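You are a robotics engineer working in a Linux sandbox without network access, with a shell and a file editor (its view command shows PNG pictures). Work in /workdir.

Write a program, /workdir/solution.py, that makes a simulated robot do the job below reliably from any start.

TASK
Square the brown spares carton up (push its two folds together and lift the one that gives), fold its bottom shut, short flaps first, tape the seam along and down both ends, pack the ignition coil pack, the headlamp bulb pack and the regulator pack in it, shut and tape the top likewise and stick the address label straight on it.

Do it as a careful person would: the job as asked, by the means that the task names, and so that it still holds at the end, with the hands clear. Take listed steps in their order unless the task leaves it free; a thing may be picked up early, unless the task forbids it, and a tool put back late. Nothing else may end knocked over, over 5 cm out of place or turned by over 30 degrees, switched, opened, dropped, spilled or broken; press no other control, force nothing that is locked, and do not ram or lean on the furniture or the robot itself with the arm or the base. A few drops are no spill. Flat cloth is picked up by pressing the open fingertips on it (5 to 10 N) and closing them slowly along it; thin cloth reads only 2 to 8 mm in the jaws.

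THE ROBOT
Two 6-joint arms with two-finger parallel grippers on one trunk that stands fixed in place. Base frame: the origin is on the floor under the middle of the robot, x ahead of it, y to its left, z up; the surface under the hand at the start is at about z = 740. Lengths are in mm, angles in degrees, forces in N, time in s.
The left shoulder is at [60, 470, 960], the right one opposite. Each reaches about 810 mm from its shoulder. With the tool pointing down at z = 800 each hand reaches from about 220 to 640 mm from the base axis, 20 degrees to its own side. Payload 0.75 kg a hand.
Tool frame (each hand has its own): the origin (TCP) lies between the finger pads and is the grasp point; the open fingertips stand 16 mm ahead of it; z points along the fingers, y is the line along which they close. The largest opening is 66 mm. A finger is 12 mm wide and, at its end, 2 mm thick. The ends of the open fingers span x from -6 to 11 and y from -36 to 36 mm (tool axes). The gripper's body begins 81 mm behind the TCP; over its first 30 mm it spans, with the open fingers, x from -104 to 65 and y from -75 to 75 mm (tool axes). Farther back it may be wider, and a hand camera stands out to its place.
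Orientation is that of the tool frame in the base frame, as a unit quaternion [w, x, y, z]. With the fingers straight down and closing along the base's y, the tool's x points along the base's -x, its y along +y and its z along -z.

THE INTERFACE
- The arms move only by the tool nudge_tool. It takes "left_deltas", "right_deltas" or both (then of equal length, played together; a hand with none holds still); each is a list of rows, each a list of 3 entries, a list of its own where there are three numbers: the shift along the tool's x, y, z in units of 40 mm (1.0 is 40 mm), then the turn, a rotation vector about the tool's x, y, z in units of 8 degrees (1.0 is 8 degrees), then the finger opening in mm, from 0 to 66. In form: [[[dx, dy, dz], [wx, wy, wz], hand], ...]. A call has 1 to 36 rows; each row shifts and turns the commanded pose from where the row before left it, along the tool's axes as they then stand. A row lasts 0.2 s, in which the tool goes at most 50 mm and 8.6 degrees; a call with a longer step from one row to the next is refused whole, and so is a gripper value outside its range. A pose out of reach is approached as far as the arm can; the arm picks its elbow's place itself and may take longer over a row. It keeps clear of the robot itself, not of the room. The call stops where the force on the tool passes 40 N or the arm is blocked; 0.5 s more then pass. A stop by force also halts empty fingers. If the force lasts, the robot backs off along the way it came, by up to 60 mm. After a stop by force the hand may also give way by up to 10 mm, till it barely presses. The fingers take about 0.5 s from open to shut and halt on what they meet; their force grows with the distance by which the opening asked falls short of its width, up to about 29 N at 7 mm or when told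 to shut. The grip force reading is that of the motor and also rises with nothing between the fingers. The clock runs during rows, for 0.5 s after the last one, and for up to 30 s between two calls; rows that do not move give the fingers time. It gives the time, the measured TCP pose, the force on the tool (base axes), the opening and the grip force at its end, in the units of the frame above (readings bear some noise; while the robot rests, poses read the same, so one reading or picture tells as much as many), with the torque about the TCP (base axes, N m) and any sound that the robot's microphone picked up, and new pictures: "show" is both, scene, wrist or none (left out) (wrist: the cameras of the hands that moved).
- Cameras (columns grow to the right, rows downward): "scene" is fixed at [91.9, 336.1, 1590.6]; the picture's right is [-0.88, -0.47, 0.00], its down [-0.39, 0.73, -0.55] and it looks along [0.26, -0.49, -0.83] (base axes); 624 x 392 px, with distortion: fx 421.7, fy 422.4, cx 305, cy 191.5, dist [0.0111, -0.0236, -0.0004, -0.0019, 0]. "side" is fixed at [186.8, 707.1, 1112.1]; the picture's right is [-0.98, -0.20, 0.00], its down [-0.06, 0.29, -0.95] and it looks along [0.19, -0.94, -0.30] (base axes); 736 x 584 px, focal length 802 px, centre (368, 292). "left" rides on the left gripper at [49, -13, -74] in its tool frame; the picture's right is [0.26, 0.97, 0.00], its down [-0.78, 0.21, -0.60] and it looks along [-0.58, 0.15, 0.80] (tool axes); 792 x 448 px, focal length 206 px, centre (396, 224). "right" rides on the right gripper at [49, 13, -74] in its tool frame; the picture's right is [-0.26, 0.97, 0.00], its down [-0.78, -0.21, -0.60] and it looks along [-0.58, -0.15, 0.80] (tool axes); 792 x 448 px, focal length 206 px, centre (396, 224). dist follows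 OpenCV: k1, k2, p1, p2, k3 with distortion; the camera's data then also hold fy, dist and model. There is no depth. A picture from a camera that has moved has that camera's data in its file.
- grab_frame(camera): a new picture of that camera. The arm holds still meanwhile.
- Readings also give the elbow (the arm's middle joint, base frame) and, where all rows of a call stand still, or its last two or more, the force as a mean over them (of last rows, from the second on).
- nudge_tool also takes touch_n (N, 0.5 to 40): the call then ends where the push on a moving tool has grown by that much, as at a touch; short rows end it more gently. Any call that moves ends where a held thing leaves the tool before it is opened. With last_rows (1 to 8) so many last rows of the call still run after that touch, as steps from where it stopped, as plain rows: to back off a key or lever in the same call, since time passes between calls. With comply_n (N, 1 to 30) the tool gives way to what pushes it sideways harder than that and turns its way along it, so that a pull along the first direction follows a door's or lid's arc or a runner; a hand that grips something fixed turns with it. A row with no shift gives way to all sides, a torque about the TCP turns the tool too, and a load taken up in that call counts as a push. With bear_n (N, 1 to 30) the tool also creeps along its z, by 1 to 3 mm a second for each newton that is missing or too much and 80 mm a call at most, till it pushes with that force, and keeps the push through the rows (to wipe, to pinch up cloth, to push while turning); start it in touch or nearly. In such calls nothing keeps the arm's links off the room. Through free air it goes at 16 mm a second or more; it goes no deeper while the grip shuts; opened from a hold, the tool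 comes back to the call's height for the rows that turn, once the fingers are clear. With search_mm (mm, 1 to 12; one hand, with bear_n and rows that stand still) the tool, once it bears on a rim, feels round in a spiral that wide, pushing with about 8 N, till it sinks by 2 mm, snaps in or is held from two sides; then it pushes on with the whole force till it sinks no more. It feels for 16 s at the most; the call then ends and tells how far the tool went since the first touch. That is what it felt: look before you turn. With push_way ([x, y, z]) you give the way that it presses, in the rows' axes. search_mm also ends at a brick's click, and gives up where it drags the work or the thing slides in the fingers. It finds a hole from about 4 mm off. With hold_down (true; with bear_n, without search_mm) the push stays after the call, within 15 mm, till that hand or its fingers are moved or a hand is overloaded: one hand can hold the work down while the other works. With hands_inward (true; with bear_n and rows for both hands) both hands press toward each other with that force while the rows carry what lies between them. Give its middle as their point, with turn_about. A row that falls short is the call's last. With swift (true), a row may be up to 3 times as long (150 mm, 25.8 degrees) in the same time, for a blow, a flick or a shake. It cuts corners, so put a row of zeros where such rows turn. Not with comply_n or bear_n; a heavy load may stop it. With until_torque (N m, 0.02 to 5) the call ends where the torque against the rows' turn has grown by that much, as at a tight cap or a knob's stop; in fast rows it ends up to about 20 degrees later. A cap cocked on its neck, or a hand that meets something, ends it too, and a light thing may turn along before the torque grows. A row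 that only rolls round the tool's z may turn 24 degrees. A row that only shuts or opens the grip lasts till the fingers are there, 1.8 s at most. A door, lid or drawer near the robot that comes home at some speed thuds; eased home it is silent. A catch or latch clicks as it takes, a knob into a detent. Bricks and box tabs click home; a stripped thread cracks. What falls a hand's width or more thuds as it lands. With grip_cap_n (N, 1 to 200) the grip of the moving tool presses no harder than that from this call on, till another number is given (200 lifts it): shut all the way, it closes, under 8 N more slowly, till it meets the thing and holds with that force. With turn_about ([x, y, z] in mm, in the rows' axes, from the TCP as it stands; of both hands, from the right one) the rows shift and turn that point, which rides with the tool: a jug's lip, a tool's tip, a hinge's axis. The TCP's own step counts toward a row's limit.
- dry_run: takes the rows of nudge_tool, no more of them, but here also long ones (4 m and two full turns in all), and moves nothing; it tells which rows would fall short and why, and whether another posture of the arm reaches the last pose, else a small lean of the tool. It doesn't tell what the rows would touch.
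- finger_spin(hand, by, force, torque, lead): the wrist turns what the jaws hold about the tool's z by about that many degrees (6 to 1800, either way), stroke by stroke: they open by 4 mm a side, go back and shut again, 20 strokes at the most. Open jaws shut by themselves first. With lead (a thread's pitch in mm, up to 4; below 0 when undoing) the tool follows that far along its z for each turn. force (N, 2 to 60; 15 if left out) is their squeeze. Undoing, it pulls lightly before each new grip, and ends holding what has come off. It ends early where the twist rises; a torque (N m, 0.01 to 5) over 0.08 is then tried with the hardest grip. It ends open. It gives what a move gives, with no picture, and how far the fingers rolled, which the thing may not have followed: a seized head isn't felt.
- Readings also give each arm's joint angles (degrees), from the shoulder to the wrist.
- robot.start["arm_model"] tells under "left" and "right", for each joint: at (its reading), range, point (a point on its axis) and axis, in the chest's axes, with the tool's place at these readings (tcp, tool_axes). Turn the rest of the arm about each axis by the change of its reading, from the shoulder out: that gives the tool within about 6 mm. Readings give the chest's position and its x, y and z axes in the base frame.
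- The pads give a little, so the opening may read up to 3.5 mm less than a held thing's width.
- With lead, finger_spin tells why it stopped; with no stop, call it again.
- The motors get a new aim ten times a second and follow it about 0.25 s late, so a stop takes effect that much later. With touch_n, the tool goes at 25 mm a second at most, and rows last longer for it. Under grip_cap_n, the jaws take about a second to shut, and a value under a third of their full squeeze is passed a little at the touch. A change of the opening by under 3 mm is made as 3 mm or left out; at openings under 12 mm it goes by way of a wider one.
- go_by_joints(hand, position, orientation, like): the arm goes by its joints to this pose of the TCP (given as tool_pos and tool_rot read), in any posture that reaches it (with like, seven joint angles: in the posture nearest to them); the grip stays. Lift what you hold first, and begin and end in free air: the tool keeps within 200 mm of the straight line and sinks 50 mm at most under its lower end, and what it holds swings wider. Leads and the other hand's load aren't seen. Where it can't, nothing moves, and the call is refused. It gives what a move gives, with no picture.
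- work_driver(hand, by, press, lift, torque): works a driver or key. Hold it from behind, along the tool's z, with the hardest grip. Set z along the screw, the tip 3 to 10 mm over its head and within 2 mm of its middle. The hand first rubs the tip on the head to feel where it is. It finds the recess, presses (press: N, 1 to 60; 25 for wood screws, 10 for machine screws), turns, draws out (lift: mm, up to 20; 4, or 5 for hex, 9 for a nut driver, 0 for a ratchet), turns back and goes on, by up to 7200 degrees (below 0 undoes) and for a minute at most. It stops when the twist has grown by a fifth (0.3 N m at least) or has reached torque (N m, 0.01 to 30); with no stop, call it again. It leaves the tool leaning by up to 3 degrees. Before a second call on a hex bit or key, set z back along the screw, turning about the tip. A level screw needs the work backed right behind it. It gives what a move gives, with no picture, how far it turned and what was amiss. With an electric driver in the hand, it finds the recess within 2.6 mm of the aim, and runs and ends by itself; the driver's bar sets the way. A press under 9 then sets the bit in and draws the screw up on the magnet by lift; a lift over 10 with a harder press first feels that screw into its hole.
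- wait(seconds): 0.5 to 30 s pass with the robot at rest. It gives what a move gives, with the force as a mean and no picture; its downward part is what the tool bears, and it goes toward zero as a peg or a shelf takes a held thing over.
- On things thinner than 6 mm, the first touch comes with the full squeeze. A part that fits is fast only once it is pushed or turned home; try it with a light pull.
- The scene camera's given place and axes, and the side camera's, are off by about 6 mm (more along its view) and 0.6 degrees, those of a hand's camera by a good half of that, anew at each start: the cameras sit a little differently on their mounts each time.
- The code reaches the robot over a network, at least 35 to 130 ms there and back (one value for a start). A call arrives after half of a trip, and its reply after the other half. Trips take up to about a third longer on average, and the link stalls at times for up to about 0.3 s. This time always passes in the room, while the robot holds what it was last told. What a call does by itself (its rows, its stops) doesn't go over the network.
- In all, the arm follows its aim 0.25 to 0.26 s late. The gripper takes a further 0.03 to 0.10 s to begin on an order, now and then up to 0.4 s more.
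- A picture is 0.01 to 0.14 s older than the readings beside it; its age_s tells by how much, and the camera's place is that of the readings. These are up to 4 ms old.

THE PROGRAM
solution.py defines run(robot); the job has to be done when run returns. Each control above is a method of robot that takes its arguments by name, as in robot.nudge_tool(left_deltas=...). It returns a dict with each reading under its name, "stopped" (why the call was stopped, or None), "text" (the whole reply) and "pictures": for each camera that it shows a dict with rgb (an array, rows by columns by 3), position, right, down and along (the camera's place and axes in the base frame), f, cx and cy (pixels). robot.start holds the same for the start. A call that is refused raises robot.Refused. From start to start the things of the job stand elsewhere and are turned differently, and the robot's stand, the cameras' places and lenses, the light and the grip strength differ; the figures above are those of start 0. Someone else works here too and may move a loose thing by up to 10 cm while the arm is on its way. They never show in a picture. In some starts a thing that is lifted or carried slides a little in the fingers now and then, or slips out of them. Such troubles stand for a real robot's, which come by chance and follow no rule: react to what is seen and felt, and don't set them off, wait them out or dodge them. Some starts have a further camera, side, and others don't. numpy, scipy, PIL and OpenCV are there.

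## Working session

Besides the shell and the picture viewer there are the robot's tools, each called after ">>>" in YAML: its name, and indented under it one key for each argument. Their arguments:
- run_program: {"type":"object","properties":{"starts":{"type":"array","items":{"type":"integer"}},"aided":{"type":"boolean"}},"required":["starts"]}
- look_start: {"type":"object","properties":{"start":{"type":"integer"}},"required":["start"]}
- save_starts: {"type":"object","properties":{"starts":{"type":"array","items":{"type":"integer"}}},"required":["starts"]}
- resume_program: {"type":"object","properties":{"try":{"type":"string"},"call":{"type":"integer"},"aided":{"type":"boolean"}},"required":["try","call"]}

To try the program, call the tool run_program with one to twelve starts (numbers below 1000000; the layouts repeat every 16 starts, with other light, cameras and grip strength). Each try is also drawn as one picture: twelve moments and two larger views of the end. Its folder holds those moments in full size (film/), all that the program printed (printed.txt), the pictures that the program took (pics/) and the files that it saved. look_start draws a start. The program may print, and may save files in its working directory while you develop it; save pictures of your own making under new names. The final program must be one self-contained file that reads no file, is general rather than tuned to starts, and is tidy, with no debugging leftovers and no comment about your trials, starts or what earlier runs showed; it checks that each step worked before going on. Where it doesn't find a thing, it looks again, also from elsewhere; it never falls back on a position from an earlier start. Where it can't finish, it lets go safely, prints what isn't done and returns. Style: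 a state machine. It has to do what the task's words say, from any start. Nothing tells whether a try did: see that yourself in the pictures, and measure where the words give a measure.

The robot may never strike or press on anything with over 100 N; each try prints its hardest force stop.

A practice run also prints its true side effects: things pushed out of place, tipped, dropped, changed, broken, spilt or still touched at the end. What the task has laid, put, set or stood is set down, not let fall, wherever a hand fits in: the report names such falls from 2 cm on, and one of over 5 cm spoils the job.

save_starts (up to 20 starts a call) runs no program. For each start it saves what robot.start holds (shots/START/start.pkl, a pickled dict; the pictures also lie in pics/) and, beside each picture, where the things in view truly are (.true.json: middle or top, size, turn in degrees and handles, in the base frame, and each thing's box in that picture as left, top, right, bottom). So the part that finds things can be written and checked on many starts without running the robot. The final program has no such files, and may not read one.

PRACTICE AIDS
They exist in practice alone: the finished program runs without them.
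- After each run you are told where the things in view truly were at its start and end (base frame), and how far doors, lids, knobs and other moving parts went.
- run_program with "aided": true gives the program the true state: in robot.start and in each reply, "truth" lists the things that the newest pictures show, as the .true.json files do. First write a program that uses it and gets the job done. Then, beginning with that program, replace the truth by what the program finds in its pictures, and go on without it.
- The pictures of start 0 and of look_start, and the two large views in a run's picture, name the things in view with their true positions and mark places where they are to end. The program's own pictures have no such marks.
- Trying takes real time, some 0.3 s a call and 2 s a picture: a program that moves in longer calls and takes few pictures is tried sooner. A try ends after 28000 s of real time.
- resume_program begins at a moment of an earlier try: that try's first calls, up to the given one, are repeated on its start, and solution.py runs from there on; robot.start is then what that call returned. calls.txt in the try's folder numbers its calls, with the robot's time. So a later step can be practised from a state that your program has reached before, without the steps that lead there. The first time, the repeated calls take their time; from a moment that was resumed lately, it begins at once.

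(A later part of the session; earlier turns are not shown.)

```bash
cd /workdir && cat src/see.py src/j1.py
```

```text
TABLE=740.
CARD,BLUE,YELLOW,GREEN,WHITE,GREY,RED,TAPE=range(8)
CORNERS=np.array([[a,b,c] for a in(-1,1) for b in(-1,1) for c in(-1,1)],float)
RIMS=[(i,j) for i in range(8) for j in range(i) if np.abs(CORNERS[i]-CORNERS[j]).sum()==2]
def turn(axis,deg): return rv(unit(axis)*deg)
class Shape:
    """A set of boxes: middles, axes, half sizes and materials."""
    def __init__(s,boxes):
        s.boxes=list(boxes); s.C,s.R,s.H,s.kind=(np.array([b[i] for b in s.boxes]) for i in range(4))
    def __add__(s,o): return Shape(s.boxes+o.boxes)
    def placed(s,p,R): return Shape((p+R@c,R@r,h,k) for c,r,h,k in s.boxes)
    def points(s,box,local): return s.C[box]+np.einsum('nij,nj->ni',s.R[box],local*s.H[box])
    def corners(s): return s.points(np.repeat(np.arange(len(s.C)),8),np.tile(CORNERS,(len(s.C),1)))
    def edges(s):
        """Points along all the boxes' edges."""
        local=np.array([CORNERS[i]*(1-k)+CORNERS[j]*k for i,j in RIMS for k in np.linspace(0,1,7)])
        return s.points(np.repeat(np.arange(len(s.C)),len(local)),np.tile(local,(len(s.C),1)))
    def distance(s,points): return (np.abs(np.einsum('nbi,bij->nbj',points[:,None]-s.C,s.R))-s.H).max(2).min()
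    def cast(s,eye,rays):
        """Distance, box and face normal of what each ray meets first (box -1: nothing)."""
        o=np.einsum('bi,bij->bj',eye-s.C,s.R); d=np.einsum('ni,bij->nbj',rays,s.R); d=np.where(np.abs(d)<1e-9,1e-9,d)
        a=(-o-np.sign(d)*s.H)/d; near=a.max(2); far=((-o+np.sign(d)*s.H)/d).min(2)
        near=np.where((near<far)&(near>0),near,np.inf); box=near.argmin(1); n=np.arange(len(rays)); face=a[n,box].argmax(1)
        return near[n,box],np.where(np.isfinite(near[n,box]),box,-1),-s.R[box,:,face]*np.sign(d[n,box,face])[:,None]
def carton(wall=90,top=(0,0,0,0),bottom=(0,0,0,0)):
    """In its own axes (length, width, toward the top); flaps in the order front, back, left, right."""
    c,s=np.cos(np.radians(wall)),np.sin(np.radians(wall)); d,n=V(c,s,0),V(s,-c,0); out=[]
    for i,(mid,along,inward) in enumerate(((-75*d,X,Y),(75*d,X,-Y),(-110*X,d,n),(110*X,d,-n))):
        half,high,flap,slot=(110,50.5,75,SLOT[0]) if i<2 else (75,47,70,SLOT[1]); mid=mid-1.75*inward
        out.append((mid,np.column_stack([along,inward,Z]),V(half,1.75,high),CARD))
        for up,a in((Z,np.radians(top[i])),(-Z,np.radians(bottom[i]))):
            way=up*np.cos(a)+inward*np.sin(a)
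            out.append((mid+up*high+way*flap/2,np.column_stack([along,np.cross(way,along),way]),V(half-slot,1.75,flap/2),CARD))
    return Shape(out)
SLOT=[0,2]
PACKS={BLUE:V(125,45,42),YELLOW:V(85,45,45),GREEN:V(80,50,36)}
def block(size,kind): return Shape([(Z*size[2]/2,np.eye(3),V(*size)/2,kind)])
def disc(at,radius,half,kind,n=8):
    return Shape((V(*at),rz(np.pi*i/n),V(radius,radius*np.tan(np.pi/2/n),half),kind) for i in range(n))
ROLLER=V(102.5,-58,0); HANDLE=V(-125,-26.4,0)
GUN=(disc((0,0,0),52.6,24,TAPE)+disc((0,0,2),35.8,23,RED)+disc(ROLLER,12.8,24,TAPE,4)
     +Shape([(HANDLE,np.eye(3),V(64,10,14.3),RED),(V(69.2,-20.3,0),rz(np.radians(-63.5)),V(49,.4,24),TAPE)]))
LABEL=block((114,76,.4),WHITE); FEEDER=block((118,120,75),GREY).placed(X*26,np.eye(3)); STAND=block((400,1200,833),GREY)
def lookup(image,uv):
    uv=np.asarray(uv,np.float32)-.5; flat=uv.reshape(-1,2); pad=-len(flat)%500
    flat=np.vstack([flat,np.zeros((pad,2),np.float32)]).reshape(-1,500,2)
    out=cv2.remap(image,flat,None,cv2.INTER_LINEAR,borderMode=cv2.BORDER_CONSTANT,borderValue=np.nan)
    return out.ravel()[:out.size-pad].reshape(uv.shape[:-1])
class View:
    """One picture, with the camera's place and a map for each material."""
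    def __init__(s,pic,p,R,levels=None):
        s.p,s.R=p,R; s.f=V(pic['f'],pic.get('fy',pic['f'])); s.c=V(pic['cx'],pic['cy']); s.dist=np.array(pic.get('dist',np.zeros(5)),float)
        s.rgb=pic['rgb']; soft=cv2.GaussianBlur(s.rgb.astype(np.float32),(0,0),.8); r,g,b=np.log(soft+8).transpose(2,0,1)
        s.light=(r+g+b)/3; s.warm=r-b; s.green=g-(r+b)/2; s.size=V(*r.shape[::-1])
        s.levels=s.table_levels() if levels is None else levels; w,g,light=s.warm-s.levels[0],s.green-s.levels[1],s.light-s.levels[2]
        ramp=lambda x,a,b:np.clip((x-a)/(b-a),0,1).astype(np.float32); plain=ramp(-w,.08,.3)
        s.pure={CARD:ramp(w,.03,.12)*ramp(-w,-.45,-.3),BLUE:ramp(-w,.8,1.3),YELLOW:ramp(w,.3,.9)*ramp(g,.1,.3),GREEN:ramp(g,.15,.35)*ramp(-w,.2,.5),
                RED:ramp(-g,.1,.5)*ramp(w,.1,.4),TAPE:ramp(w,.2,.7)*ramp(-g,-.45,-.3),WHITE:ramp(-w,.08,.22)*ramp(light,-.35,.05)}
        s.maps={**s.pure,CARD:ramp(w,-.03,.2)*1.3*(1-.7*ramp(w,.5,.75))}
        for k in PACKS: s.maps[k]=np.maximum(s.pure[k],np.maximum(plain,ramp(w,.3,.6))*np.clip(cv2.GaussianBlur(s.pure[k],(0,0),5)*6,0,.9))
        s.dark=cv2.dilate(((s.light<4.3)&(w<-.2)&(w>-.75)&(g<.15)).astype(np.float32),np.ones((3,3)))
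        s.blurs={}
    def table_levels(s):
        """Warmth, greenness and brightness of the bare table."""
        uv=s.project(np.stack(np.meshgrid(np.arange(270,640,6.),np.arange(-640,380,6.),[TABLE]),-1).reshape(-1,3))
        light,warm,green=(lookup(m,uv) for m in(s.light,cv2.GaussianBlur(s.warm,(0,0),2),s.green))
        lit=light>np.nanpercentile(light,80)-.6; mid=np.percentile(warm[lit],60); lit&=(warm>mid-.2)&(warm<mid+.1)
        return V(np.percentile(warm[lit],35),np.median(green[lit]),np.median(light[lit]))
    def blurred(s,kind,sigma):
        if (kind,sigma) not in s.blurs: s.blurs[kind,sigma]=cv2.GaussianBlur(s.maps[kind],(0,0),sigma)
        return s.blurs[kind,sigma]
    def project(s,P,p=None,R=None):
        Q=(P-(s.p if p is None else p))@(s.R if R is None else R); z=np.maximum(Q[...,2],5); x,y=Q[...,0]/z,Q[...,1]/z
        if s.dist.any():
            k1,k2,p1,p2,k3=s.dist; r=np.minimum(x*x+y*y,1.2); k=1+r*(k1+r*(k2+r*k3))
            x,y=x*k+2*p1*x*y+p2*(r+2*x*x),y*k+p1*(r+2*y*y)+2*p2*x*y
        return np.stack([x,y],-1)*s.f+s.c
    def rays(s,uv):
        K=np.array([[s.f[0],0,s.c[0]],[0,s.f[1],s.c[1]],[0,0,1]]); xy=cv2.undistortPoints(np.asarray(uv,float).reshape(-1,1,2),K,s.dist)[:,0]
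        d=np.c_[xy,np.ones(len(xy))]@s.R.T; return d/np.linalg.norm(d,axis=1)[:,None]
    def onto(s,uv,z):
        d=s.rays(uv); return s.p+d*((z-s.p[2])/d[:,2])[:,None]
    def outline(s,shape,spacing=5):
        """Points on the edges that the picture should show; normals point out of the material."""
        box,local,step=[],[],[]
        for b in range(len(shape.C)):
            P=shape.points(np.full(8,b),CORNERS); uv=s.project(P); depth=np.maximum((P-s.p)@s.R[:,2],45)
            for i,j in RIMS:
                n=min(int(np.linalg.norm(uv[i]-uv[j])/spacing),40); t=(np.arange(n)[:,None]+.5)/max(n,1); t=t*depth[i]/(t*depth[i]+(1-t)*depth[j])
                box+=[b]*n; local+=list(CORNERS[i]*(1-t)+CORNERS[j]*t); step+=[(CORNERS[j]-CORNERS[i])*.002]*n
        box,local,step=np.array(box,int),np.reshape(local,(-1,3)),np.reshape(step,(-1,3)); P=shape.points(box,local); uv=s.project(P)
        keep=((uv>4)&(uv<s.size-4)).all(1)&((P-s.p)@s.R[:,2]>30)
        if not keep.any(): return None
        box,local,step,P,uv=box[keep],local[keep],step[keep],P[keep],uv[keep]
        t=s.project(shape.points(box,local+step))-uv; n=t[:,::-1]*[1,-1]/np.linalg.norm(t,axis=1)[:,None]
        far=np.linalg.norm(P-s.p,axis=1); seen=shape.cast(s.p,(P-s.p)/far[:,None])[0]>far-1
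        hit={k:shape.cast(s.p,s.rays(uv+n*k)) for k in(-2.5,-.15,.15,2.5)}
        mine={k:(h[1]>=0)&(shape.kind[h[1]]==shape.kind[box]) for k,h in hit.items()}
        rim=(mine[-.15]!=mine[.15])&(mine[-2.5]==mine[-.15])&(mine[2.5]==mine[.15])
        a,b=hit[-2.5],hit[2.5]; crease=mine[-2.5]&mine[2.5]&mine[.15]&mine[-.15]&(((a[2]*b[2]).sum(1)<.75)|(np.abs(np.nan_to_num(a[0],posinf=0)-np.nan_to_num(b[0],posinf=0))>40))
        n[mine[.15]&rim]*=-1; keep=seen&(rim|crease)
        return dict(box=box[keep],local=local[keep],uv=uv[keep],n=n[keep],rim=rim[keep],kind=shape.kind[box[keep]])
    def find(s,o,reach):
        """Where each of those points lies in the picture, and how clear its edge is."""
        k=np.arange(-reach-1,reach+1.1,.5); t=o['n'][:,::-1]*[1,-1]
        uv=o['uv'][:,None,None]+o['n'][:,None,None]*k[:,None,None]+t[:,None,None]*np.arange(-2,3)[:,None]
        slope=lambda m,i:(lambda v:v[:,:-4]-v[:,4:])(lookup(m,uv[i]).mean(2)); r=np.zeros((len(t),len(k)-4))
        for kind in set(o['kind']):
            i=(o['kind']==kind)&o['rim']
            if i.any(): r[i]=np.maximum(slope(s.maps[kind],i),0)+np.clip(-slope(s.light,i),0,1)*.8
        i=~o['rim']
        if i.any(): r[i]=np.minimum(np.abs(slope(s.light,i))*2.5,2)*.6
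        k=k[2:-2]; r=np.nan_to_num(r); j=np.clip((r*np.exp(-.5*(k/reach)**2)).argmax(1),1,len(k)-2); n=np.arange(len(t))
        j=np.clip(j+np.stack([r[n,j-1],r[n,j],r[n,j+1]]).argmax(0)-1,1,len(k)-2)
        a,b,c=r[n,j-1],r[n,j],r[n,j+1]; at=k[j]+np.clip(.25*(a-c)/np.minimum(a-2*b+c,-1e-6),-.5,.5)
        uv=o['uv']+o['n']*at[:,None]; clear=np.clip((b-.15)/.3,0,1)*((b>=a)&(b>=c))
        inside,outside=(np.nan_to_num(lookup(s.dark,uv+o['n']*k),nan=1)>.3 for k in(-3,3))
        o['open']=~inside&~(outside&((np.abs(at)>1.6)|(clear<.5))); return uv,clear*~inside*np.where(outside,.5,1)
def solve(misfit,x,spread,mean=None,soft=.7):
    """Robust Gauss-Newton; misfit gives weights and pixel distances, spread is the prior's width."""
    x=np.array(x,float); mean=x.copy() if mean is None else mean; w,r0=misfit(x); P=np.diag(1/np.square(spread))
    J=np.column_stack([(misfit(x+d)[1]-r0)/d.sum() for d in np.diag(spread)*1e-3]); d=np.zeros(len(x))
    for k in(4,2,1.4,1,1,1):
        u=w/(1+((r0+J@d)/(soft*k))**2); H=J.T@(J*u[:,None])+P; d=-np.linalg.solve(H,J.T@(u*r0)+P@(x-mean))
    return x+d,H,r0+J@d
def measure(view,shape,reach):
    o=view.outline(shape)
    if o is not None and len(o['uv']): o['at'],o['clear']=view.find(o,reach); return o
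def offsets(view,o,shape,*camera): return ((view.project(shape.points(o['box'],o['local']),*camera)-o['at'])*o['n']).sum(1)
def fit(views,make,x,spread,reaches=(6,4,3)):
    """Settle a model's parameters on the edges, each camera giving a little; gives them, their uncertainty and the share of edges that agree."""
    n=len(x); x=mean=np.r_[x,np.zeros(6*len(views))]; spread=np.r_[spread,np.tile(WOBBLE,len(views))]; views=[copy.copy(v) for v in views]; mounts=[(v.p,v.R) for v in views]
    def camera(i,x): return mounts[i][0]+x[n+6*i:][:3],mounts[i][1]@rv(x[n+6*i+3:][:3])
    for reach in reaches:
        shape=make(x[:n])
        for i,v in enumerate(views): v.p,v.R=camera(i,x)
        found={i:o for i,v in enumerate(views) if (o:=measure(v,shape,reach))}
        if not found: return x[:n],spread[:n],0.
        w=np.concatenate([o['clear'] for o in found.values()])
        def misfit(y):
            m=shape if (y[:n]==x[:n]).all() else make(y[:n]); return w*.5,np.concatenate([offsets(views[i],o,m,*camera(i,y)) for i,o in found.items()])
        x,H,r=solve(misfit,x,spread,mean,max(.7,reach/4))
    return x[:n],np.sqrt(np.diag(np.linalg.inv(H)))[:n],(w*(np.abs(r)<1.6)).sum()/max(sum(o['open'].sum() for o in found.values()),len(w)*.4)
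WOBBLE=V(1,1,1,.2,.2,.2)
def contrast(view,shape,o,uv,margin):
    """How much more of the material lies just inside the outline than just outside, for each set of pixels."""
    total=0
    for kind in set(o['kind'][o['rim']]):
        i=o['rim']&(o['kind']==kind); m=view.blurred(kind,margin/2); n=o['n'][i]*margin
        total=total+np.nan_to_num(lookup(m,uv[:,i]-n)-lookup(m,uv[:,i]+n)).sum(1)
    return total+np.zeros(len(uv))
def search(views,make,x,span,step,swing,turn_step):
    """Try places and turns around x (whose first entries are x, y and yaw) and give the best."""
    g=np.arange(-(span//step),span//step+1)*step; shifts=np.stack(np.meshgrid(g,g,[0.]),-1).reshape(-1,3); best=(-1e9,x)
    for yaw in np.arange(-(swing//turn_step),swing//turn_step+1)*turn_step:
        y=np.array(x,float); y[2]+=yaw; shape=make(y); score=np.zeros(len(shifts))
        for view in views:
            o=view.outline(shape,7)
            if o is None or not o['rim'].any(): continue
            P=shape.points(o['box'],o['local']); margin=np.clip(step*view.f[0]/norm(P.mean(0)-view.p),2.5,8)
            score+=contrast(view,shape,o,view.project(P+shifts[:,None]),round(margin))/len(P)**.5
        y[:2]+=shifts[score.argmax(),:2]
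        if score.max()>best[0]: best=(score.max(),y)
    return best[1]
def upright(shape,z): return lambda x:shape.placed(V(x[0],x[1],z),rz(np.radians(x[2])))
FLAT=carton(2).placed(V(0,0,6.1),np.column_stack([X,Z,-Y]))
THINGS={'flat':upright(FLAT,TABLE),'gun':upright(GUN,TABLE+29),'label':upright(LABEL,TABLE+75),**{k:upright(block(v,k),TABLE+9) for k,v in PACKS.items()}}
BOARD=upright(block((170,200,9),CARD),TABLE)
def lying(x):
    """The carton on its front wall: that wall's middle, yaw and the angle of the end walls."""
    u=heading(x[2]); a=np.radians(x[3])
    return carton(x[3]).placed(V(x[0],x[1],TABLE+3.5)+75*(u*np.cos(a)+Z*np.sin(a)),np.column_stack([u,Z,np.cross(u,Z)]))
def patch(view,kind,size,z,area):
    """Middles of the places on the level z where a patch of that size best shows the material."""
    xs,ys=np.arange(area[0],area[1],3.),np.arange(area[2],area[3],3.); P=np.stack(np.meshgrid(xs,ys,[z]),-1)[:,:,0]
    m=np.nan_to_num(lookup(view.pure[kind],view.project(P))); m=cv2.GaussianBlur(m,(0,0),size/9)-cv2.GaussianBlur(m,(0,0),size/3)
    return P[np.unravel_index(m.argmax(),m.shape)]
def spot(view,name,near=None):
    """Find a thing that lies on the table: x, y, yaw and the share of its edges that agree."""
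    make=THINGS[name]; area=(230,720,-760,420) if near is None else (near[0]-150,near[0]+150,near[1]-150,near[1]+150)
    if name=='flat':
        x=search([view],make,V(*patch(view,CARD,250,TABLE+8,(300,600,-450,50))[:2],-90),120,12,45,5); x=search([view],make,x,16,4,5,2.5)
    elif name=='gun':
        x=search([view],make,V(*patch(view,RED,70,TABLE+54,area)[:2],0),150,10,60,6); x=search([view],make,x,12,4,6,3)
    elif name=='label':
        x=search([view],make,V(*patch(view,WHITE,90,TABLE+75,(420,680,20,320))[:2],0),36,4,60,5)
    else:
        x=search([view],make,V(*patch(view,name,60,TABLE+40,(250,560,-200,400) if near is None else area)[:2],0),32,4,90,7.5)
    x,_,share=fit([view],make,x,(8,8,6),(5,3,3)); return x,share
def nearest_turn(M): u,_,w=np.linalg.svd(M); return u@w
TIP_CORNERS=np.array([[8,-33.7,16],[8,33.7,16]])
class Rig:
    """What is known of the cameras' mounts and the joints' zeros: the scene camera, then for each arm six joints and its camera."""
    SPREAD=np.r_[[7]*3,[.6]*3,np.tile([1,1,1,3,1.5,2,3.5,2.5,4.5,.35,.35,.35],2)]
    def __init__(s): s.fix=np.zeros(30); s.levels={}
    def zeros(s,hand,fix=None): return (s.fix if fix is None else fix)[6 if hand=='left' else 18:][:12]
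    def mount(s,hand,fix=None):
        a=s.zeros(hand,fix); return CAMP[hand]+a[6:9],nearest_turn(CAMA[hand])@rv(a[9:])
    def camera(s,name,base,fix=None):
        if name=='scene': a=s.fix if fix is None else fix; return base[0]+a[:3],base[1]@rv(a[3:6])
        p,R=fk(name,base+s.zeros(name,fix)[:6]); c,C=s.mount(name,fix); return p+R@c,R@C
    def view(s,name,pic,joints=None):
        base=joints if name!='scene' else (V(*pic['position']),nearest_turn(np.column_stack([pic['right'],pic['down'],pic['along']])))
        v=View(pic,*s.camera(name,base),s.levels.get(name)); v.name,v.base=name,base; return v
    def fingertips(s,hand,views):
        """The two fingertips' corners in a hand's pictures: the fingers alone are dark in all of them."""
        bright=np.max([v.rgb.mean(2).astype(np.float32) for v in views],0); out=[]
        for side,guess in zip((-1,1),views[0].project(TIP_CORNERS,*s.mount(hand))):
            x,y=(guess-32).astype(int); w=cv2.resize(bright[y:y+64,x:x+64],None,fx=4,fy=4,interpolation=cv2.INTER_CUBIC)
            part=cv2.connectedComponents((w<np.mean(np.percentile(w,(8,80)))).astype(np.uint8))[1]; root=part[150:,0 if side<0 else -1]
            if not root.any(): return None
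            xy=np.argwhere(part==np.bincount(root[root>0]).argmax())[:,::-1]; k=xy@V(-side*.7,-1)
            out.append((xy[k>k.max()-1.5].mean(0)+.5)/4+[x,y])
        return np.array(out)
    def aim(s,view,shape):
        """Turn one hand picture's camera onto the things; true if enough of their edges agree."""
        o=view.outline(shape,8)
        if o is None or o['rim'].sum()<15: return False
        g=np.arange(-9,9.1,1.2); turns=np.stack(np.meshgrid(g,g,g),-1).reshape(-1,3); p,R=view.p,view.R
        Q=(shape.points(o['box'],o['local'])-p)@R@Rot.from_rotvec(turns,degrees=True).as_matrix()
        x=np.r_[0,0,0,turns[contrast(view,shape,o,view.project(Q,O,np.eye(3)),5).argmax()]]
        for reach in(11,8,5,3):
            view.p,view.R=p+x[:3],R@rv(x[3:]); o=measure(view,shape,reach)
            if o is None: return False
            x,_,r=solve(lambda x:(o['clear'],offsets(view,o,shape,p+x[:3],R@rv(x[3:]))),x,V(10,10,10,4,4,4),np.zeros(6),max(.7,reach/4))
        view.p,view.R=p+x[:3],R@rv(x[3:]); return (o['clear']*(np.abs(r)<1.6)).sum()>max(25,.4*o['open'].sum())
    def calibrate(s,views,places):
        """Fit cameras, joint zeros and the things' places to all pictures at once."""
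        names=list(places); tips={}
        def shape(x): return sum((THINGS[n](x[30+3*i:]) for i,n in enumerate(names[1:],1)),THINGS[names[0]](x[30:]))
        x=np.r_[s.fix,np.ravel([places[n] for n in names])]; mean=np.r_[np.zeros(30),x[30:]]; spread=np.r_[s.SPREAD,np.tile([25,25,5],len(names))]
        for hand in SIDE:
            own=[v for v in views if v.name==hand]
            if own and (t:=s.fingertips(hand,own)) is not None: tips[hand]=(own[0],t)
        used=[v for v in views if v.name=='scene' or s.aim(v,shape(x))]
        for turn,reach in enumerate((3,6,4,3,3)):
            found=[(v,o) for v in used if (o:=measure(v,shape(x),reach))]
            w=np.concatenate([o['clear']*(.5 if v.name=='scene' else .2) for v,o in found]+[np.ones(4)]*len(tips))
            def misfit(x):
                m=shape(x)
                return w,np.concatenate([offsets(v,o,m,*s.camera(v.name,v.base,x)) for v,o in found]+[(v.project(TIP_CORNERS,*s.mount(h,x))-t).ravel() for h,(v,t) in tips.items()])
            for soft in((8,2) if turn==0 else(max(.8,reach/4),)): x,H,r=solve(misfit,x,spread,mean,soft)
            s.fix=x[:30]; used=views
            for v in views: v.p,v.R=s.camera(v.name,v.base)
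        shares=[]
        for v,o in found: shares.append((v.name,(o['clear']*(np.abs(r[:len(o['uv'])])<1.6)).sum()/max(o['open'].sum(),30))); r=r[len(o['uv']):]
        return {n:x[30+3*i:33+3*i] for i,n in enumerate(names)},shares

SURVEY={'left':((300,70,910,0,45,200),(430,140,920,-70,20,220),(390,0,920,-30,30,150),(440,20,910,-110,50,150),(380,260,980,-90,50,120)),
        'right':((310,-300,960,-20,35,150),(300,-310,950,50,50,210),(430,-480,910,100,30,210),(440,-440,930,110,0,130),(400,-520,940,80,50,110))}
PARKS=[V(a,-42,128,0,75,0) for a in(0,-35,35,-70,70)]+[V(a,10,90,0,5,0) for a in(-35,70)]
def hidden_share(hand,q,eye,points):
    """The share of the points that the arm hides from the eye."""
    p,R,elbow,wrist=fk(hand,q,True); k=np.linspace(0,1,7)[:,None]; rays=points-eye; rays/=norm(rays,axis=1)[:,None]
    balls=np.vstack([a+(b-a)*k for a,b in((shoulder(hand),elbow),(elbow,wrist),(wrist,p))])
    return (norm(np.cross(rays[:,None],balls-eye),axis=2)<np.r_[[45]*15,60,95,100,85,55,40]).any(1).mean()
def vantage(hand,target,far=270,tilt=40,swing=0):
    """A pose from which the hand's camera sees the target just ahead of the fingers."""
    R=tilted(rz(np.radians(swing))@((target-shoulder(hand))*[1,1,0]),tilt)
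    for more in range(0,200,20):
        p=target-R@(CAMP[hand]+(far+more)*V(-.17,0,.98))
        if margin(ik(hand,p,R))>12: break
    return p,R
class Looking:
    """Finding things with the cameras."""
    def view(s,name):
        pic=s.robot.grab_frame(camera=name)['pictures'][name]
        return s.rig.view(name,pic,None if name=='scene' else s.arms.raw(name))
    def park(s,floor):
        """Take both arms out of the scene camera's way."""
        eye=V(*s.robot.start['pictures']['scene']['position']) if s.eye is None else s.eye; s.eye=eye
        area=np.stack(np.meshgrid(np.arange(280,620,40.),np.arange(-620,320,40.),[760]),-1).reshape(-1,3)
        s.arms.play({h:s.arms.over(h,*fk(h,min(PARKS,key=lambda q:round(hidden_share(h,q,eye,area)*25))),floor,66) for h in SIDE})
    def locate(s,what,make,guesses,spread,cameras,target=None,floor=None,least=.4,wide=(110,7,36,6)):
        """Fit a model near one of the guesses; failing that search widely, then look again from elsewhere."""
        for swing in(None,0,25):
            if swing is not None:
                if target is None: break
                s.arms.play({h:s.arms.over(h,*vantage(h,target,swing=swing*SIDE[h]),floor) for h in SIDE if h in cameras})
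            views=[s.view(c) for c in cameras]; best=lambda starts:max((fit(views,make,search(views,make,x,15,3,6,3),spread,(8,6,4,3)) for x in starts),key=lambda f:f[2])
            found=best(guesses)
            if found[2]<least+.12:
                other=best([search(views,make,x,*wide) for x in guesses])
                if other[2]>found[2]+.05: found=other
            print('   found',s.robot.n,np.round(found[0],1).tolist(),np.round(found[1][:2],1),round(found[2],2))
            if found[2]>=least and found[1][:2].max()<3: return found[0]
        raise Trouble(f'the {what} is not to be seen')
    def survey(s):
        """Look over the table from several places; find the things and calibrate cameras and joints on them."""
        s.rig.fix=np.zeros(30); s.rig.levels={}; s.arms.reset(); s.park(900); scene=s.view('scene'); views=[scene]
        for poses in zip(*SURVEY.values()):
            s.arms.play({h:s.arms.over(h,V(*w[:3]),tilted(heading(w[3]),*w[4:]),860) for h,w in zip(SURVEY,poses)})
            views+=[s.view(h) for h in SIDE]
        s.rig.levels={c:np.median([v.levels for v in views if v.name==c],0) for c in('scene',*SIDE)}
        seen={n:spot(scene,n) for n in THINGS}; places={n:x for n,(x,share) in seen.items() if share>.45}
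        if len(places)<3: raise Trouble('too few things are in sight')
        for _ in range(2):
            s.places,shares=s.rig.calibrate(views,places); places=dict(s.places)
            if len(places)==len(THINGS): break
            for n in set(THINGS)-set(places):
                x,_,share=max((fit(views,THINGS[n],spot(v,n)[0],(8,8,6)) for v in views[::1+(n=='flat')]),key=lambda f:f[2]*(f[1][:2].max()<2))
                if share<.35: raise Trouble(f'the {n} is not to be seen')
                places[n]=x
        s.arms.reset(); packs=sum((THINGS[k](s.places[k]) for k in(YELLOW,GREEN)),THINGS[BLUE](s.places[BLUE]))
        x=search([scene],BOARD,V(*packs.C.mean(0)[:2],s.places[BLUE][2]),16,4,10,5); s.places['board']=fit([scene],lambda x:BOARD(x)+packs,x,(8,8,6))[0]
        if min(np.median([a for n,a in shares if n==c]) for c in('scene',*SIDE))<.35: raise Trouble('the pictures do not agree')
        return 'draw_near'
```

```bash
cd /workdir && cat src/j2.py src/j3.py
```

```text
def left_at_fold(p,u,lean,push=None,tilt=24):
    """Waypoint at which the shut left fingertips are at p, facing along u and leaning toward the robot."""
    R=tilted(u,tilt,90)@rv(Y*-lean); return p-R@V(lean*.3,0,16),R,0,push
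def right_at_fold(p,u,push=None,tilt=17):
    """Waypoint at which the inner edge of the open right hand's outer fingertip is at p, facing against u."""
    R=tilted(-u,tilt,-90); return p-R@V(0,33*np.sign(R[:,1]@u),16)-Z*min(tilt*1.15,0),R,66,push
def opening_path(left,right,u,slide,lean,force,angles):
    """Both hands' waypoints while the right fold rises; the left fold slides to keep that hand off the packs."""
    out=[],[]
    for a in angles:
        t=np.radians(a); shift=u*np.interp(a,(25,75),(0,slide)); near=left+shift; far=right+shift+u*150*(np.cos(t)-1)+Z*(150*np.sin(t)-5)
        push=capped(far-near,min(force,norm(far-near)/(52*np.sin(t))))
        out[0].append(left_at_fold(near,u,lean,push*[1,1,0]-Z,np.interp(a,(40,80),(24,43)))); out[1].append(right_at_fold(far,u,-push))
    return out
def folds(x,aside=0):
    u=heading(x[2]); c=V(x[0],x[1],TABLE); return c-u*185+np.cross(u,Z)*aside,c+u*185,u
def squaring_plan(x,things):
    """The room that the hands have for squaring a flat carton at x, and the slide, lean and offset that give it."""
    plans=[(-50,0,0,0)]
    for lean,aside in((0,0),(20,0),(30,33)):
        left,right,u=folds(x,aside); first=[left_at_fold(left-u*10+Z*2,u,lean),right_at_fold(right+u*15+Z*2,u)]
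        for slide in range(70,-1,-10):
            path=opening_path(left+u*8,right,u,slide,lean,9,range(25,96,10))[0]
            if slack('left',path)>4:
                plans.append((min(10,clearance(things,first+path)),slide,lean,aside)); break
    return max(plans,key=lambda plan:plan[0])
def upending_path(c,u,goal_x,tilt=15):
    """Poses of a hand that pinches the upper wall at its near crease and rolls the tube onto its far end."""
    h=np.cross(Z,u); edge=V(c[0],c[1],TABLE)+h*126; grip=Z*155.3-h*178; out=[]
    for k in np.linspace(0,1,20):
        T=rv(-u*90*k); t=np.radians(tilt*np.interp(k,(.7,1),(1,0)))
        out.append(tip(edge+h*(goal_x-78.5-edge[0])*min(1,k*2.2)+Z*4*np.sin(np.pi*k)+T@grip,T@frame(h*np.cos(t)-Z*np.sin(t),u)))
    return out
class Erecting:
    """From the flat carton to a tube that stands bottom up."""
    def obstacles(s): return sum((THINGS[k](s.places[k]) for k in(*PACKS,'gun')),STAND+upright(FEEDER,TABLE)(s.places['label']))
    def find_flat(s):
        s.places['flat']=x=s.locate('carton',THINGS['flat'],[s.places['flat']],(8,8,5),('scene',*SIDE),V(*s.places['flat'][:2],TABLE),880); return x
    def draw_near(s):
        """Draw the flat carton to the nearest place where both hands have room and reach to square it."""
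        x=s.places['flat']; things=s.obstacles(); best=(-99,x)
        if x[0]<445 and squaring_plan(x,things)[0]>=7: return 'square'
        for goal in sorted((V(a,x[1]+b,x[2]) for a in range(365,440,10) for b in range(-110,111,10)),key=lambda g:norm(g-x)):
            room=squaring_plan(goal,things)[0]
            if room>7: room=np.mean([squaring_plan(goal+d,things)[0] for d in(X*6,-X*6,Y*6,-Y*6)])
            if room>best[0]: best=room,goal
            if room>9: break
        goal=best[1]; print('goal',goal,best[0])
        def press(x,up,push=O): return tip(V(x[0],x[1],TABLE+9+up),tilted(heading(x[2]+90),0))+(66,push)
        s.arms.play({'left':s.arms.over('left',*vantage('left',V(*x[:2],TABLE),400),880),'right':s.arms.over('right',*press(x,110)[:2],850,66)})
        seen=s.find_flat()
        if norm(seen[:2]-x[:2])>25: return 'draw_near'
        way=unit((goal-seen)*[1,1,0]); goal[2]=seen[2]; end=goal+way*min(8,norm(goal-seen)*.1)
        s.arms.path('right',[press(seen,15)]); s.arms.path('right',[press(seen,0,-Z*9)],4,free=())
        s.arms.path('right',[press(seen,0,way*3-Z*9),press(end,0),press(end,0,-Z*4),press(end,10),press(end,110)],10,3,free=()); s.tell()
        s.places['flat']=goal; return 'square'
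    def square(s):
        """Push the two folds together, lift the right one, and bend the creases far enough for the tube to stay square."""
        A=s.arms; x=s.places['flat']; things=s.obstacles(); _,slide,lean,aside=squaring_plan(x,things); left,right,u=folds(x,aside)
        L=lambda p,push=O:left_at_fold(p,u,lean,push); R=lambda p,push=O:right_at_fold(p,u,push)
        A.play({'left':A.over('left',*L(left-u*20+Z*130)[:2],850,66),'right':A.over('right',*R(right+u*15+Z*130)[:2],850,66)})
        seen=s.find_flat(); room,slide,lean,aside=squaring_plan(seen,things); left,right,u=folds(seen,aside); print('plan',room,slide,lean,aside)
        if norm(seen[:2]-x[:2])>25 or room<1: return 'draw_near'
        left-=u*10; right+=u*15
        A.grip('left',0); A.both([L(left+Z*60)],[R(right+Z*60)]); A.both([L(left+Z*14)],[R(right+Z*14)],15)
        A.both([L(left+Z*2,-Z*5)],[R(right+Z*2,-Z*5)],3,free=()); s.tell()
        if max(A.error(h)[2] for h in SIDE)>5: raise Trouble('the fingertips do not get down beside the folds')
        left+=Z*(A.error('left')[2]+3)+u*10; right+=Z*(A.error('right')[2]+(9.5,7.5,11)[s.failures['square']%3])-u*15
        A.approach(4,left=[L(left-u*10),L(left-u*7)],right=[R(right+u*15),R(right+u*8)]); s.tell()
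        A.both([L(left+u*2),L(left,u*6-Z*1.5)],[R(right-u*2),R(right,-u*6)],3,free=()); s.tell()
        span=lambda:norm(A.goal['right'][0]-R(O)[0]+A.error('right')-left-A.error('left')); flat=span(); raised=right-u*14+Z*58
        if flat<358: raise Trouble('the fingertips missed a fold')
        for force in(14,17,20,23,26):
            A.both([L(left,u*force-Z)],[R(raised,-unit(raised-left)*force)],4,free=()); print('gave',force,flat,flat-span())
            if flat-span()>5: break
        if not 5<flat-span()<30: raise Trouble('the carton does not give')
        s.tell()
        A.both(*opening_path(left,right,u,slide,lean,force,np.linspace(28,93,28)),free=()); s.tell()
        hinge=right-Z*5+u*(slide-150); c=hinge-u*110
        def bend(a,share):
            t=np.radians(a); p=hinge+150*(u*np.cos(t)+Z*np.sin(t)); tilt=np.interp(a,(94,108,120),(17,1,-10)) if share==1 else -10
            return right_at_fold(p+Z*(tilt<1)*2,u,unit(hinge-u*(50+(a-94)*1.8)-p)*9*share,tilt)
        A.both([(None,None,None,O)],[bend(94,1)],free=()); p=A.goal['left'][0]
        A.path('left',[(p-u*6+Z*12,),(p-u*60+Z*160,),vantage('left',c+Z*75,400)+(66,)],free=()); s.tell()
        A.path('right',[bend(a,1) for a in np.linspace(94,137,18)],free=()); s.tell()
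        A.path('right',[bend(a,.3) for a in np.linspace(137,92,14)]+[right_at_fold(hinge+u*20+Z*up,u,O,-10) for up in(165,230)],free=()); s.tell()
        s.places['tube']=V(c[0],c[1],seen[2],83); return 'upend'
    def find_tube(s):
        x=s.places['tube']; s.places['tube']=x=s.locate('carton',lying,[x],(8,8,5,8),('scene',*SIDE),V(x[0],x[1],820),930); return x
    def upend(s):
        """Pinch the upper wall through its near flap and roll the tube onto its far end, so that the bottom is up."""
        A=s.arms; h='right'; middle=lambda x:lying(x).C[3]
        x=s.places['tube']; p,R=upending_path(middle(x),heading(x[2]),400)[0]
        A.play({h:A.over(h,p-R[:,2]*120+Z*110,R,930,66)}); seen=s.find_tube()
        if norm(seen[:2]-x[:2])>25: return 'upend'
        u=heading(seen[2]); away=np.cross(Z,u); c=middle(seen); path=upending_path(c,u,400); p,R=path[0]
        A.path(h,[(p-R[:,2]*110,R,50)]); A.path(h,[(p-away*100+Z*6,)]); A.path(h,[(p,)],15); A.grip(h,0,20); s.tell()
        if not 1.5<A.opening(h)<8: raise Trouble('the wall is not in the fingers')
        A.play({h:path},()); A.path(h,[(A.pose(h)[0]+Z*2,)],free=()); s.tell()
        c=A.pose(h)[0]-away*76.8; s.places['box']=V(c[0],c[1],seen[2],seen[3],0,0,0,0); s.end='bottom'; s.then='short_flaps'; return 'place_box'


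HEIGHT={'bottom':866.,'top':792.3}
def standing(end):
    """Maker of the carton with that end up: x, y, yaw, the walls' angle and the four upper flaps' angles."""
    return lambda x:carton(x[3],x[4:8],[0 if end=='bottom' else 90]*4).placed(V(x[0],x[1],HEIGHT[end]),rz(np.radians(x[2])))
def footprint(x): return upright(block((227,157,5),CARD),TABLE)(x).edges()
def flap_point(angle,radius,off):
    """Inward and upward from its crease: a point just outside a flap; and the way into its face."""
    t=np.radians(angle); return radius*np.sin(t)-off*np.cos(t),radius*np.cos(t)+off*np.sin(t),V(np.cos(t),-np.sin(t))
class Rim:
    """The upper end of the standing carton; along runs to its far right end, across to its far left side."""
    def __init__(s,x,end):
        s.c=V(x[0],x[1],HEIGHT[end]+50.5); s.yaw=x[2]; s.along=heading(x[2]); s.across=np.cross(Z,s.along); s.askew=np.sign(90-x[3])*(end=='bottom')
    def at(s,along,across,up): return s.c+s.along*along+s.across*across+Z*up
    def on_short(s,hand,inward,up,way=(0,0)):
        """On a carton that is askew, one finger passes outside the sharp corner and keeps it from folding up."""
        d=s.along*SIDE[hand]; aside=-SIDE[hand]*s.askew*np.interp(inward,(-18,-5),(55,47))
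        return tip(s.at(0,aside,up-3.5)+d*(inward-111.7),tilted(d,*((55,180) if hand=='left' else (np.interp(up,(55,105),(30,16)),0))))+(66,d*way[0]+Z*way[1])
    def fold_short(s,hand):
        points=[flap_point(a,50,5) for a in np.linspace(0,88,14)]
        return [s.on_short(hand,i,u,way*min(4,1+k*.3)) for k,(i,u,way) in enumerate(points)]
    def astride(s,end,up,gap=46,clear=1,push=0):
        """The right hand astride an end wall: its inner finger on the short flap, its outer one that far clear of the wall."""
        return tip(s.at(end*(113.5+clear-gap/2),10,up-3.5),tilted(s.across,8))+(gap,-Z*push)
    def on_wall(s,side,up,lean=0,push=0):
        """The right hand astride the middle of a long wall and its flap."""
        return tip(s.at(0,side*76.8,up),frame(-Z-s.across*side*np.radians(lean),s.along))+(None,-Z*push)
    def on_long(s,hand,inward,up,way=(0,0)):
        d=-s.across*SIDE[hand]; p=s.at(-50,0,up)+d*(inward-76.8)
        if hand=='right': return tip(p,tilted(d,28))+(66,d*way[0]+Z*way[1])
        R=tilted(heading(s.yaw-32),56); return tip(p-R[:,1]*33*np.sign(R[:,1]@d),R)+(66,d*way[0]+Z*way[1])
    def fold_long(s,hand,angle,push):
        inward,up,way=flap_point(angle,np.interp(angle,(0,45),(62,57)),5+angle/18); return s.on_long(hand,inward,up,way*push*min(1,.2+angle/15))
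    def on_both(s,angle,push=0,up=0):
        """The left hand with one finger on each long flap, near their end."""
        inward,high,_=flap_point(angle,60,3.5); return tip(s.at(-80,0,high+up+4),tilted(s.along,45))+(min(66,2*(76.8-inward)),-Z*push)
    def beside_seam(s,up,push=0):
        """The left hand on the far flap, clear of the tape."""
        return tip(s.at(-45,52,up+11),tilted(heading(s.yaw-45),55))+(0,-Z*push)
class Folding:
    """Shutting the flaps of the end that is up."""
    def work_place(s):
        """Where both hands reach the carton all round, clear of the board."""
        x=WORK[s.end].copy(); board=BOARD(s.places['board'])
        while x[1]>-250 and board.distance(footprint(x))<8: x[:2]-=(1.5,5)
        return x
    def place_box(s):
        """Slide and turn the tube, still pinched, to the place of work."""
        A=s.arms; x=s.places['box']; goal=np.r_[s.work_place(),x[3:]]; p,R=A.goal['right']; p=p+R[:,2]*16; c=V(x[0],x[1],p[2]); path=[]
        for k in np.linspace(0,1,14)[1:]:
            T=rz(np.radians(goal[2]-x[2])*k); path.append(tip(c+V(*(goal-x)[:2],0)*k+T@(p-c),T@R))
        A.path('right',path,free=()); A.grip('right',30,200); A.path('right',[(A.goal['right'][0]+Z*110,)],20)
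        x[:3]=goal[:3]; return s.then
    def find_box(s,flaps=1.,variants=({},)):
        """Look for the standing carton; each variant is a guess at some of its angles."""
        x=s.places['box']; top=HEIGHT[s.end]+50; guesses=[V(*[v.get(i,a) for i,a in enumerate(x)]) for v in variants]
        s.places['box']=x=s.locate('carton',standing(s.end),guesses,(8,8,5,4,*[flaps]*4),('scene',*SIDE),V(x[0],x[1],top),top+100); return Rim(x,s.end)
    def spread(s):
        """Pinch a long wall through its flap and lean outward, so that this flap is out of the short flaps' way."""
        A=s.arms; h='right'
        for side in(1,-1) if s.failed=='short_flaps' else(1,):
            rim=s.hover_over_wall(side); s.pinch_wall(rim,side,10)
            A.path(h,[rim.on_wall(side,0,0,3),rim.on_wall(side,0,7,3),rim.on_wall(side,0,7,3)],turn=2,free=()); s.tell('r0',('scene','side'))
            A.path(h,[rim.on_wall(side,0,3)],turn=2,free=()); A.grip(h,30,200); A.path(h,[rim.on_wall(side,110,3)],20); s.tell()
        return 'short_flaps'
    def hover_over_wall(s,side):
        A=s.arms; rim=Rim(s.places['box'],s.end)
        for _ in range(3):
            A.play({'right':A.over('right',*rim.on_wall(side,120)[:2],rim.c[2]+95,50),'left':A.over('left',*vantage('left',rim.c,430),rim.c[2]+95,66)})
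            old,rim=rim,s.find_box(3); s.tell('f4',('scene','side'))
            if norm(rim.c-old.c)<25: return rim
        raise Trouble('the carton does not keep still')
    def pinch_wall(s,rim,side,force):
        A=s.arms; A.path('right',[rim.on_wall(side,95)]); A.path('right',[rim.on_wall(side,0)],15); A.grip('right',0,force); s.tell()
        if not 1<A.opening('right')<8: raise Trouble('the wall is not in the fingers')
    def shift_box(s):
        s.pinch_wall(s.hover_over_wall(-1),-1,20); return 'place_box'
    def short_flaps(s):
        """Fold both short flaps at once, so that the two pushes cancel."""
        A=s.arms; rim=Rim(s.places['box'],s.end); old=rim.c
        A.play({h:A.over(h,*rim.on_short(h,-45,108)[:2],rim.c[2]+92,66) for h in SIDE}); rim=s.find_box(3,[{3:a} for a in((74,82,90) if s.end=='bottom' else(90,))]); s.tell()
        if norm(rim.c-old)>25: return 'short_flaps'
        if norm(rim.c[:2]-s.work_place()[:2])>32 or abs(rim.yaw-s.work_place()[2])>7: s.then='short_flaps'; return 'shift_box'
        A.both(*[[rim.on_short(h,-36,50)] for h in SIDE]); A.both(*[[rim.on_short(h,-20,50)] for h in SIDE])
        A.both(*[[rim.on_short(h,-12,50)]+rim.fold_short(h)[:4] for h in SIDE],5,free=())
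        for stage in(slice(4,6),slice(6,9),slice(9,None)):
            s.tell('s%d'%stage.start,('scene','side'))
            if (A.error('right')-A.error('left'))@rim.along>36: raise Trouble('the short flaps do not give')
            A.both(*[rim.fold_short(h)[stage] for h in SIDE],free=())
        s.tell('sh',('scene','side'))
        A.both(*[[rim.on_short(h,*flap_point(a,50,5)[:2]) for a in(70,45)]+[rim.on_short(h,-10,75),rim.on_short(h,-45,108)] for h in SIDE],15,free=())
        s.places['box'][6:]=48; return 'crease_short'
    def crease_short(s):
        """Pinch each short flap against its wall, so that it springs back only to level."""
        A=s.arms; h='right'; rim=s.find_box(6,[{3:82},{3:90}]); s.tell()
        A.play({'left':A.over('left',*vantage('left',rim.c,430),rim.c[2]+100)})
        for end in(1,-1):
            A.play({h:A.over(h,*rim.astride(end,90,46,9)[:2],rim.c[2]+85,46)}); A.path(h,[rim.astride(end,45,46,9)])
            A.path(h,[rim.astride(end,-6,46,9,3),rim.astride(end,-16,46,2,3),rim.astride(end,-34,46,1,3)],6,free=()); s.tell()
            try: A.path(h,[rim.astride(end,-34,gap,1,1) for gap in range(41,10,-5)],free=())
            except Dropped: pass
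            s.tell(); A.grip(h,0,20); s.tell(f'd{end}',('scene','side'))
            try: A.path(h,[rim.astride(end,-34,gap,1,1) for gap in range(16,47,5)],free=())
            except Dropped: pass
            s.tell()
            A.path(h,[rim.astride(end,-6,46,3),rim.astride(end,95,46,9)],12,free=()); s.tell()
        s.places['box'][6:]=92; return 'long_flaps'
    def long_flaps(s):
        """Fold both long flaps at once; they spring back to a tent."""
        A=s.arms; rim=Rim(s.places['box'],s.end)
        A.play({h:A.over(h,*rim.on_long(h,-35,115)[:2],rim.c[2]+92,66) for h in SIDE}); old=rim.c
        rim=s.find_box(4,[{6:a,7:b} for a,b in((92,92),(50,92),(92,50))]); x=s.places['box']; off=x[:3]-s.work_place(); s.tell()
        if x[6:].min()<78: raise Trouble('a short flap stands too high')
        if (norm(off[:2])>32 or abs(off[2])>5.5) and x[4:6].max()<15: s.then='long_flaps'; return 'shift_box'
        if norm(rim.c-old)>25: return 'long_flaps'
        for up in(90,62): A.both(*[[rim.on_long(h,-25,up)] for h in SIDE])
        push={'left':7,'right':6}
        for angles in((0,6,12,18),(24,30),(36,42),(49,56,63),(70,77,84,92)):
            A.both(*[[rim.fold_long(h,a,push[h]) for a in angles] for h in SIDE],free=()); s.tell('lo',('scene','side'))
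            for h in SIDE: push[h]=np.clip(push[h]+A.error(h)@rim.across*SIDE[h]/4,5,12)
        A.both(*[[rim.on_long(h,*flap_point(a,57,8)[:2]) for a in(70,45)]+[rim.on_long(h,5,80),rim.on_long(h,-35,115)] for h in SIDE],15,free=())
        s.find_box(8,[{4:a,5:b} for a in(48,8) for b in(48,8)]); s.tell()
        if s.places['box'][4:6].min()<36: raise Trouble('a long flap is not folded')
        return 'take_gun'
WORK={'bottom':V(366,-182,-45.5),'top':V(380,-180,-46)}
```

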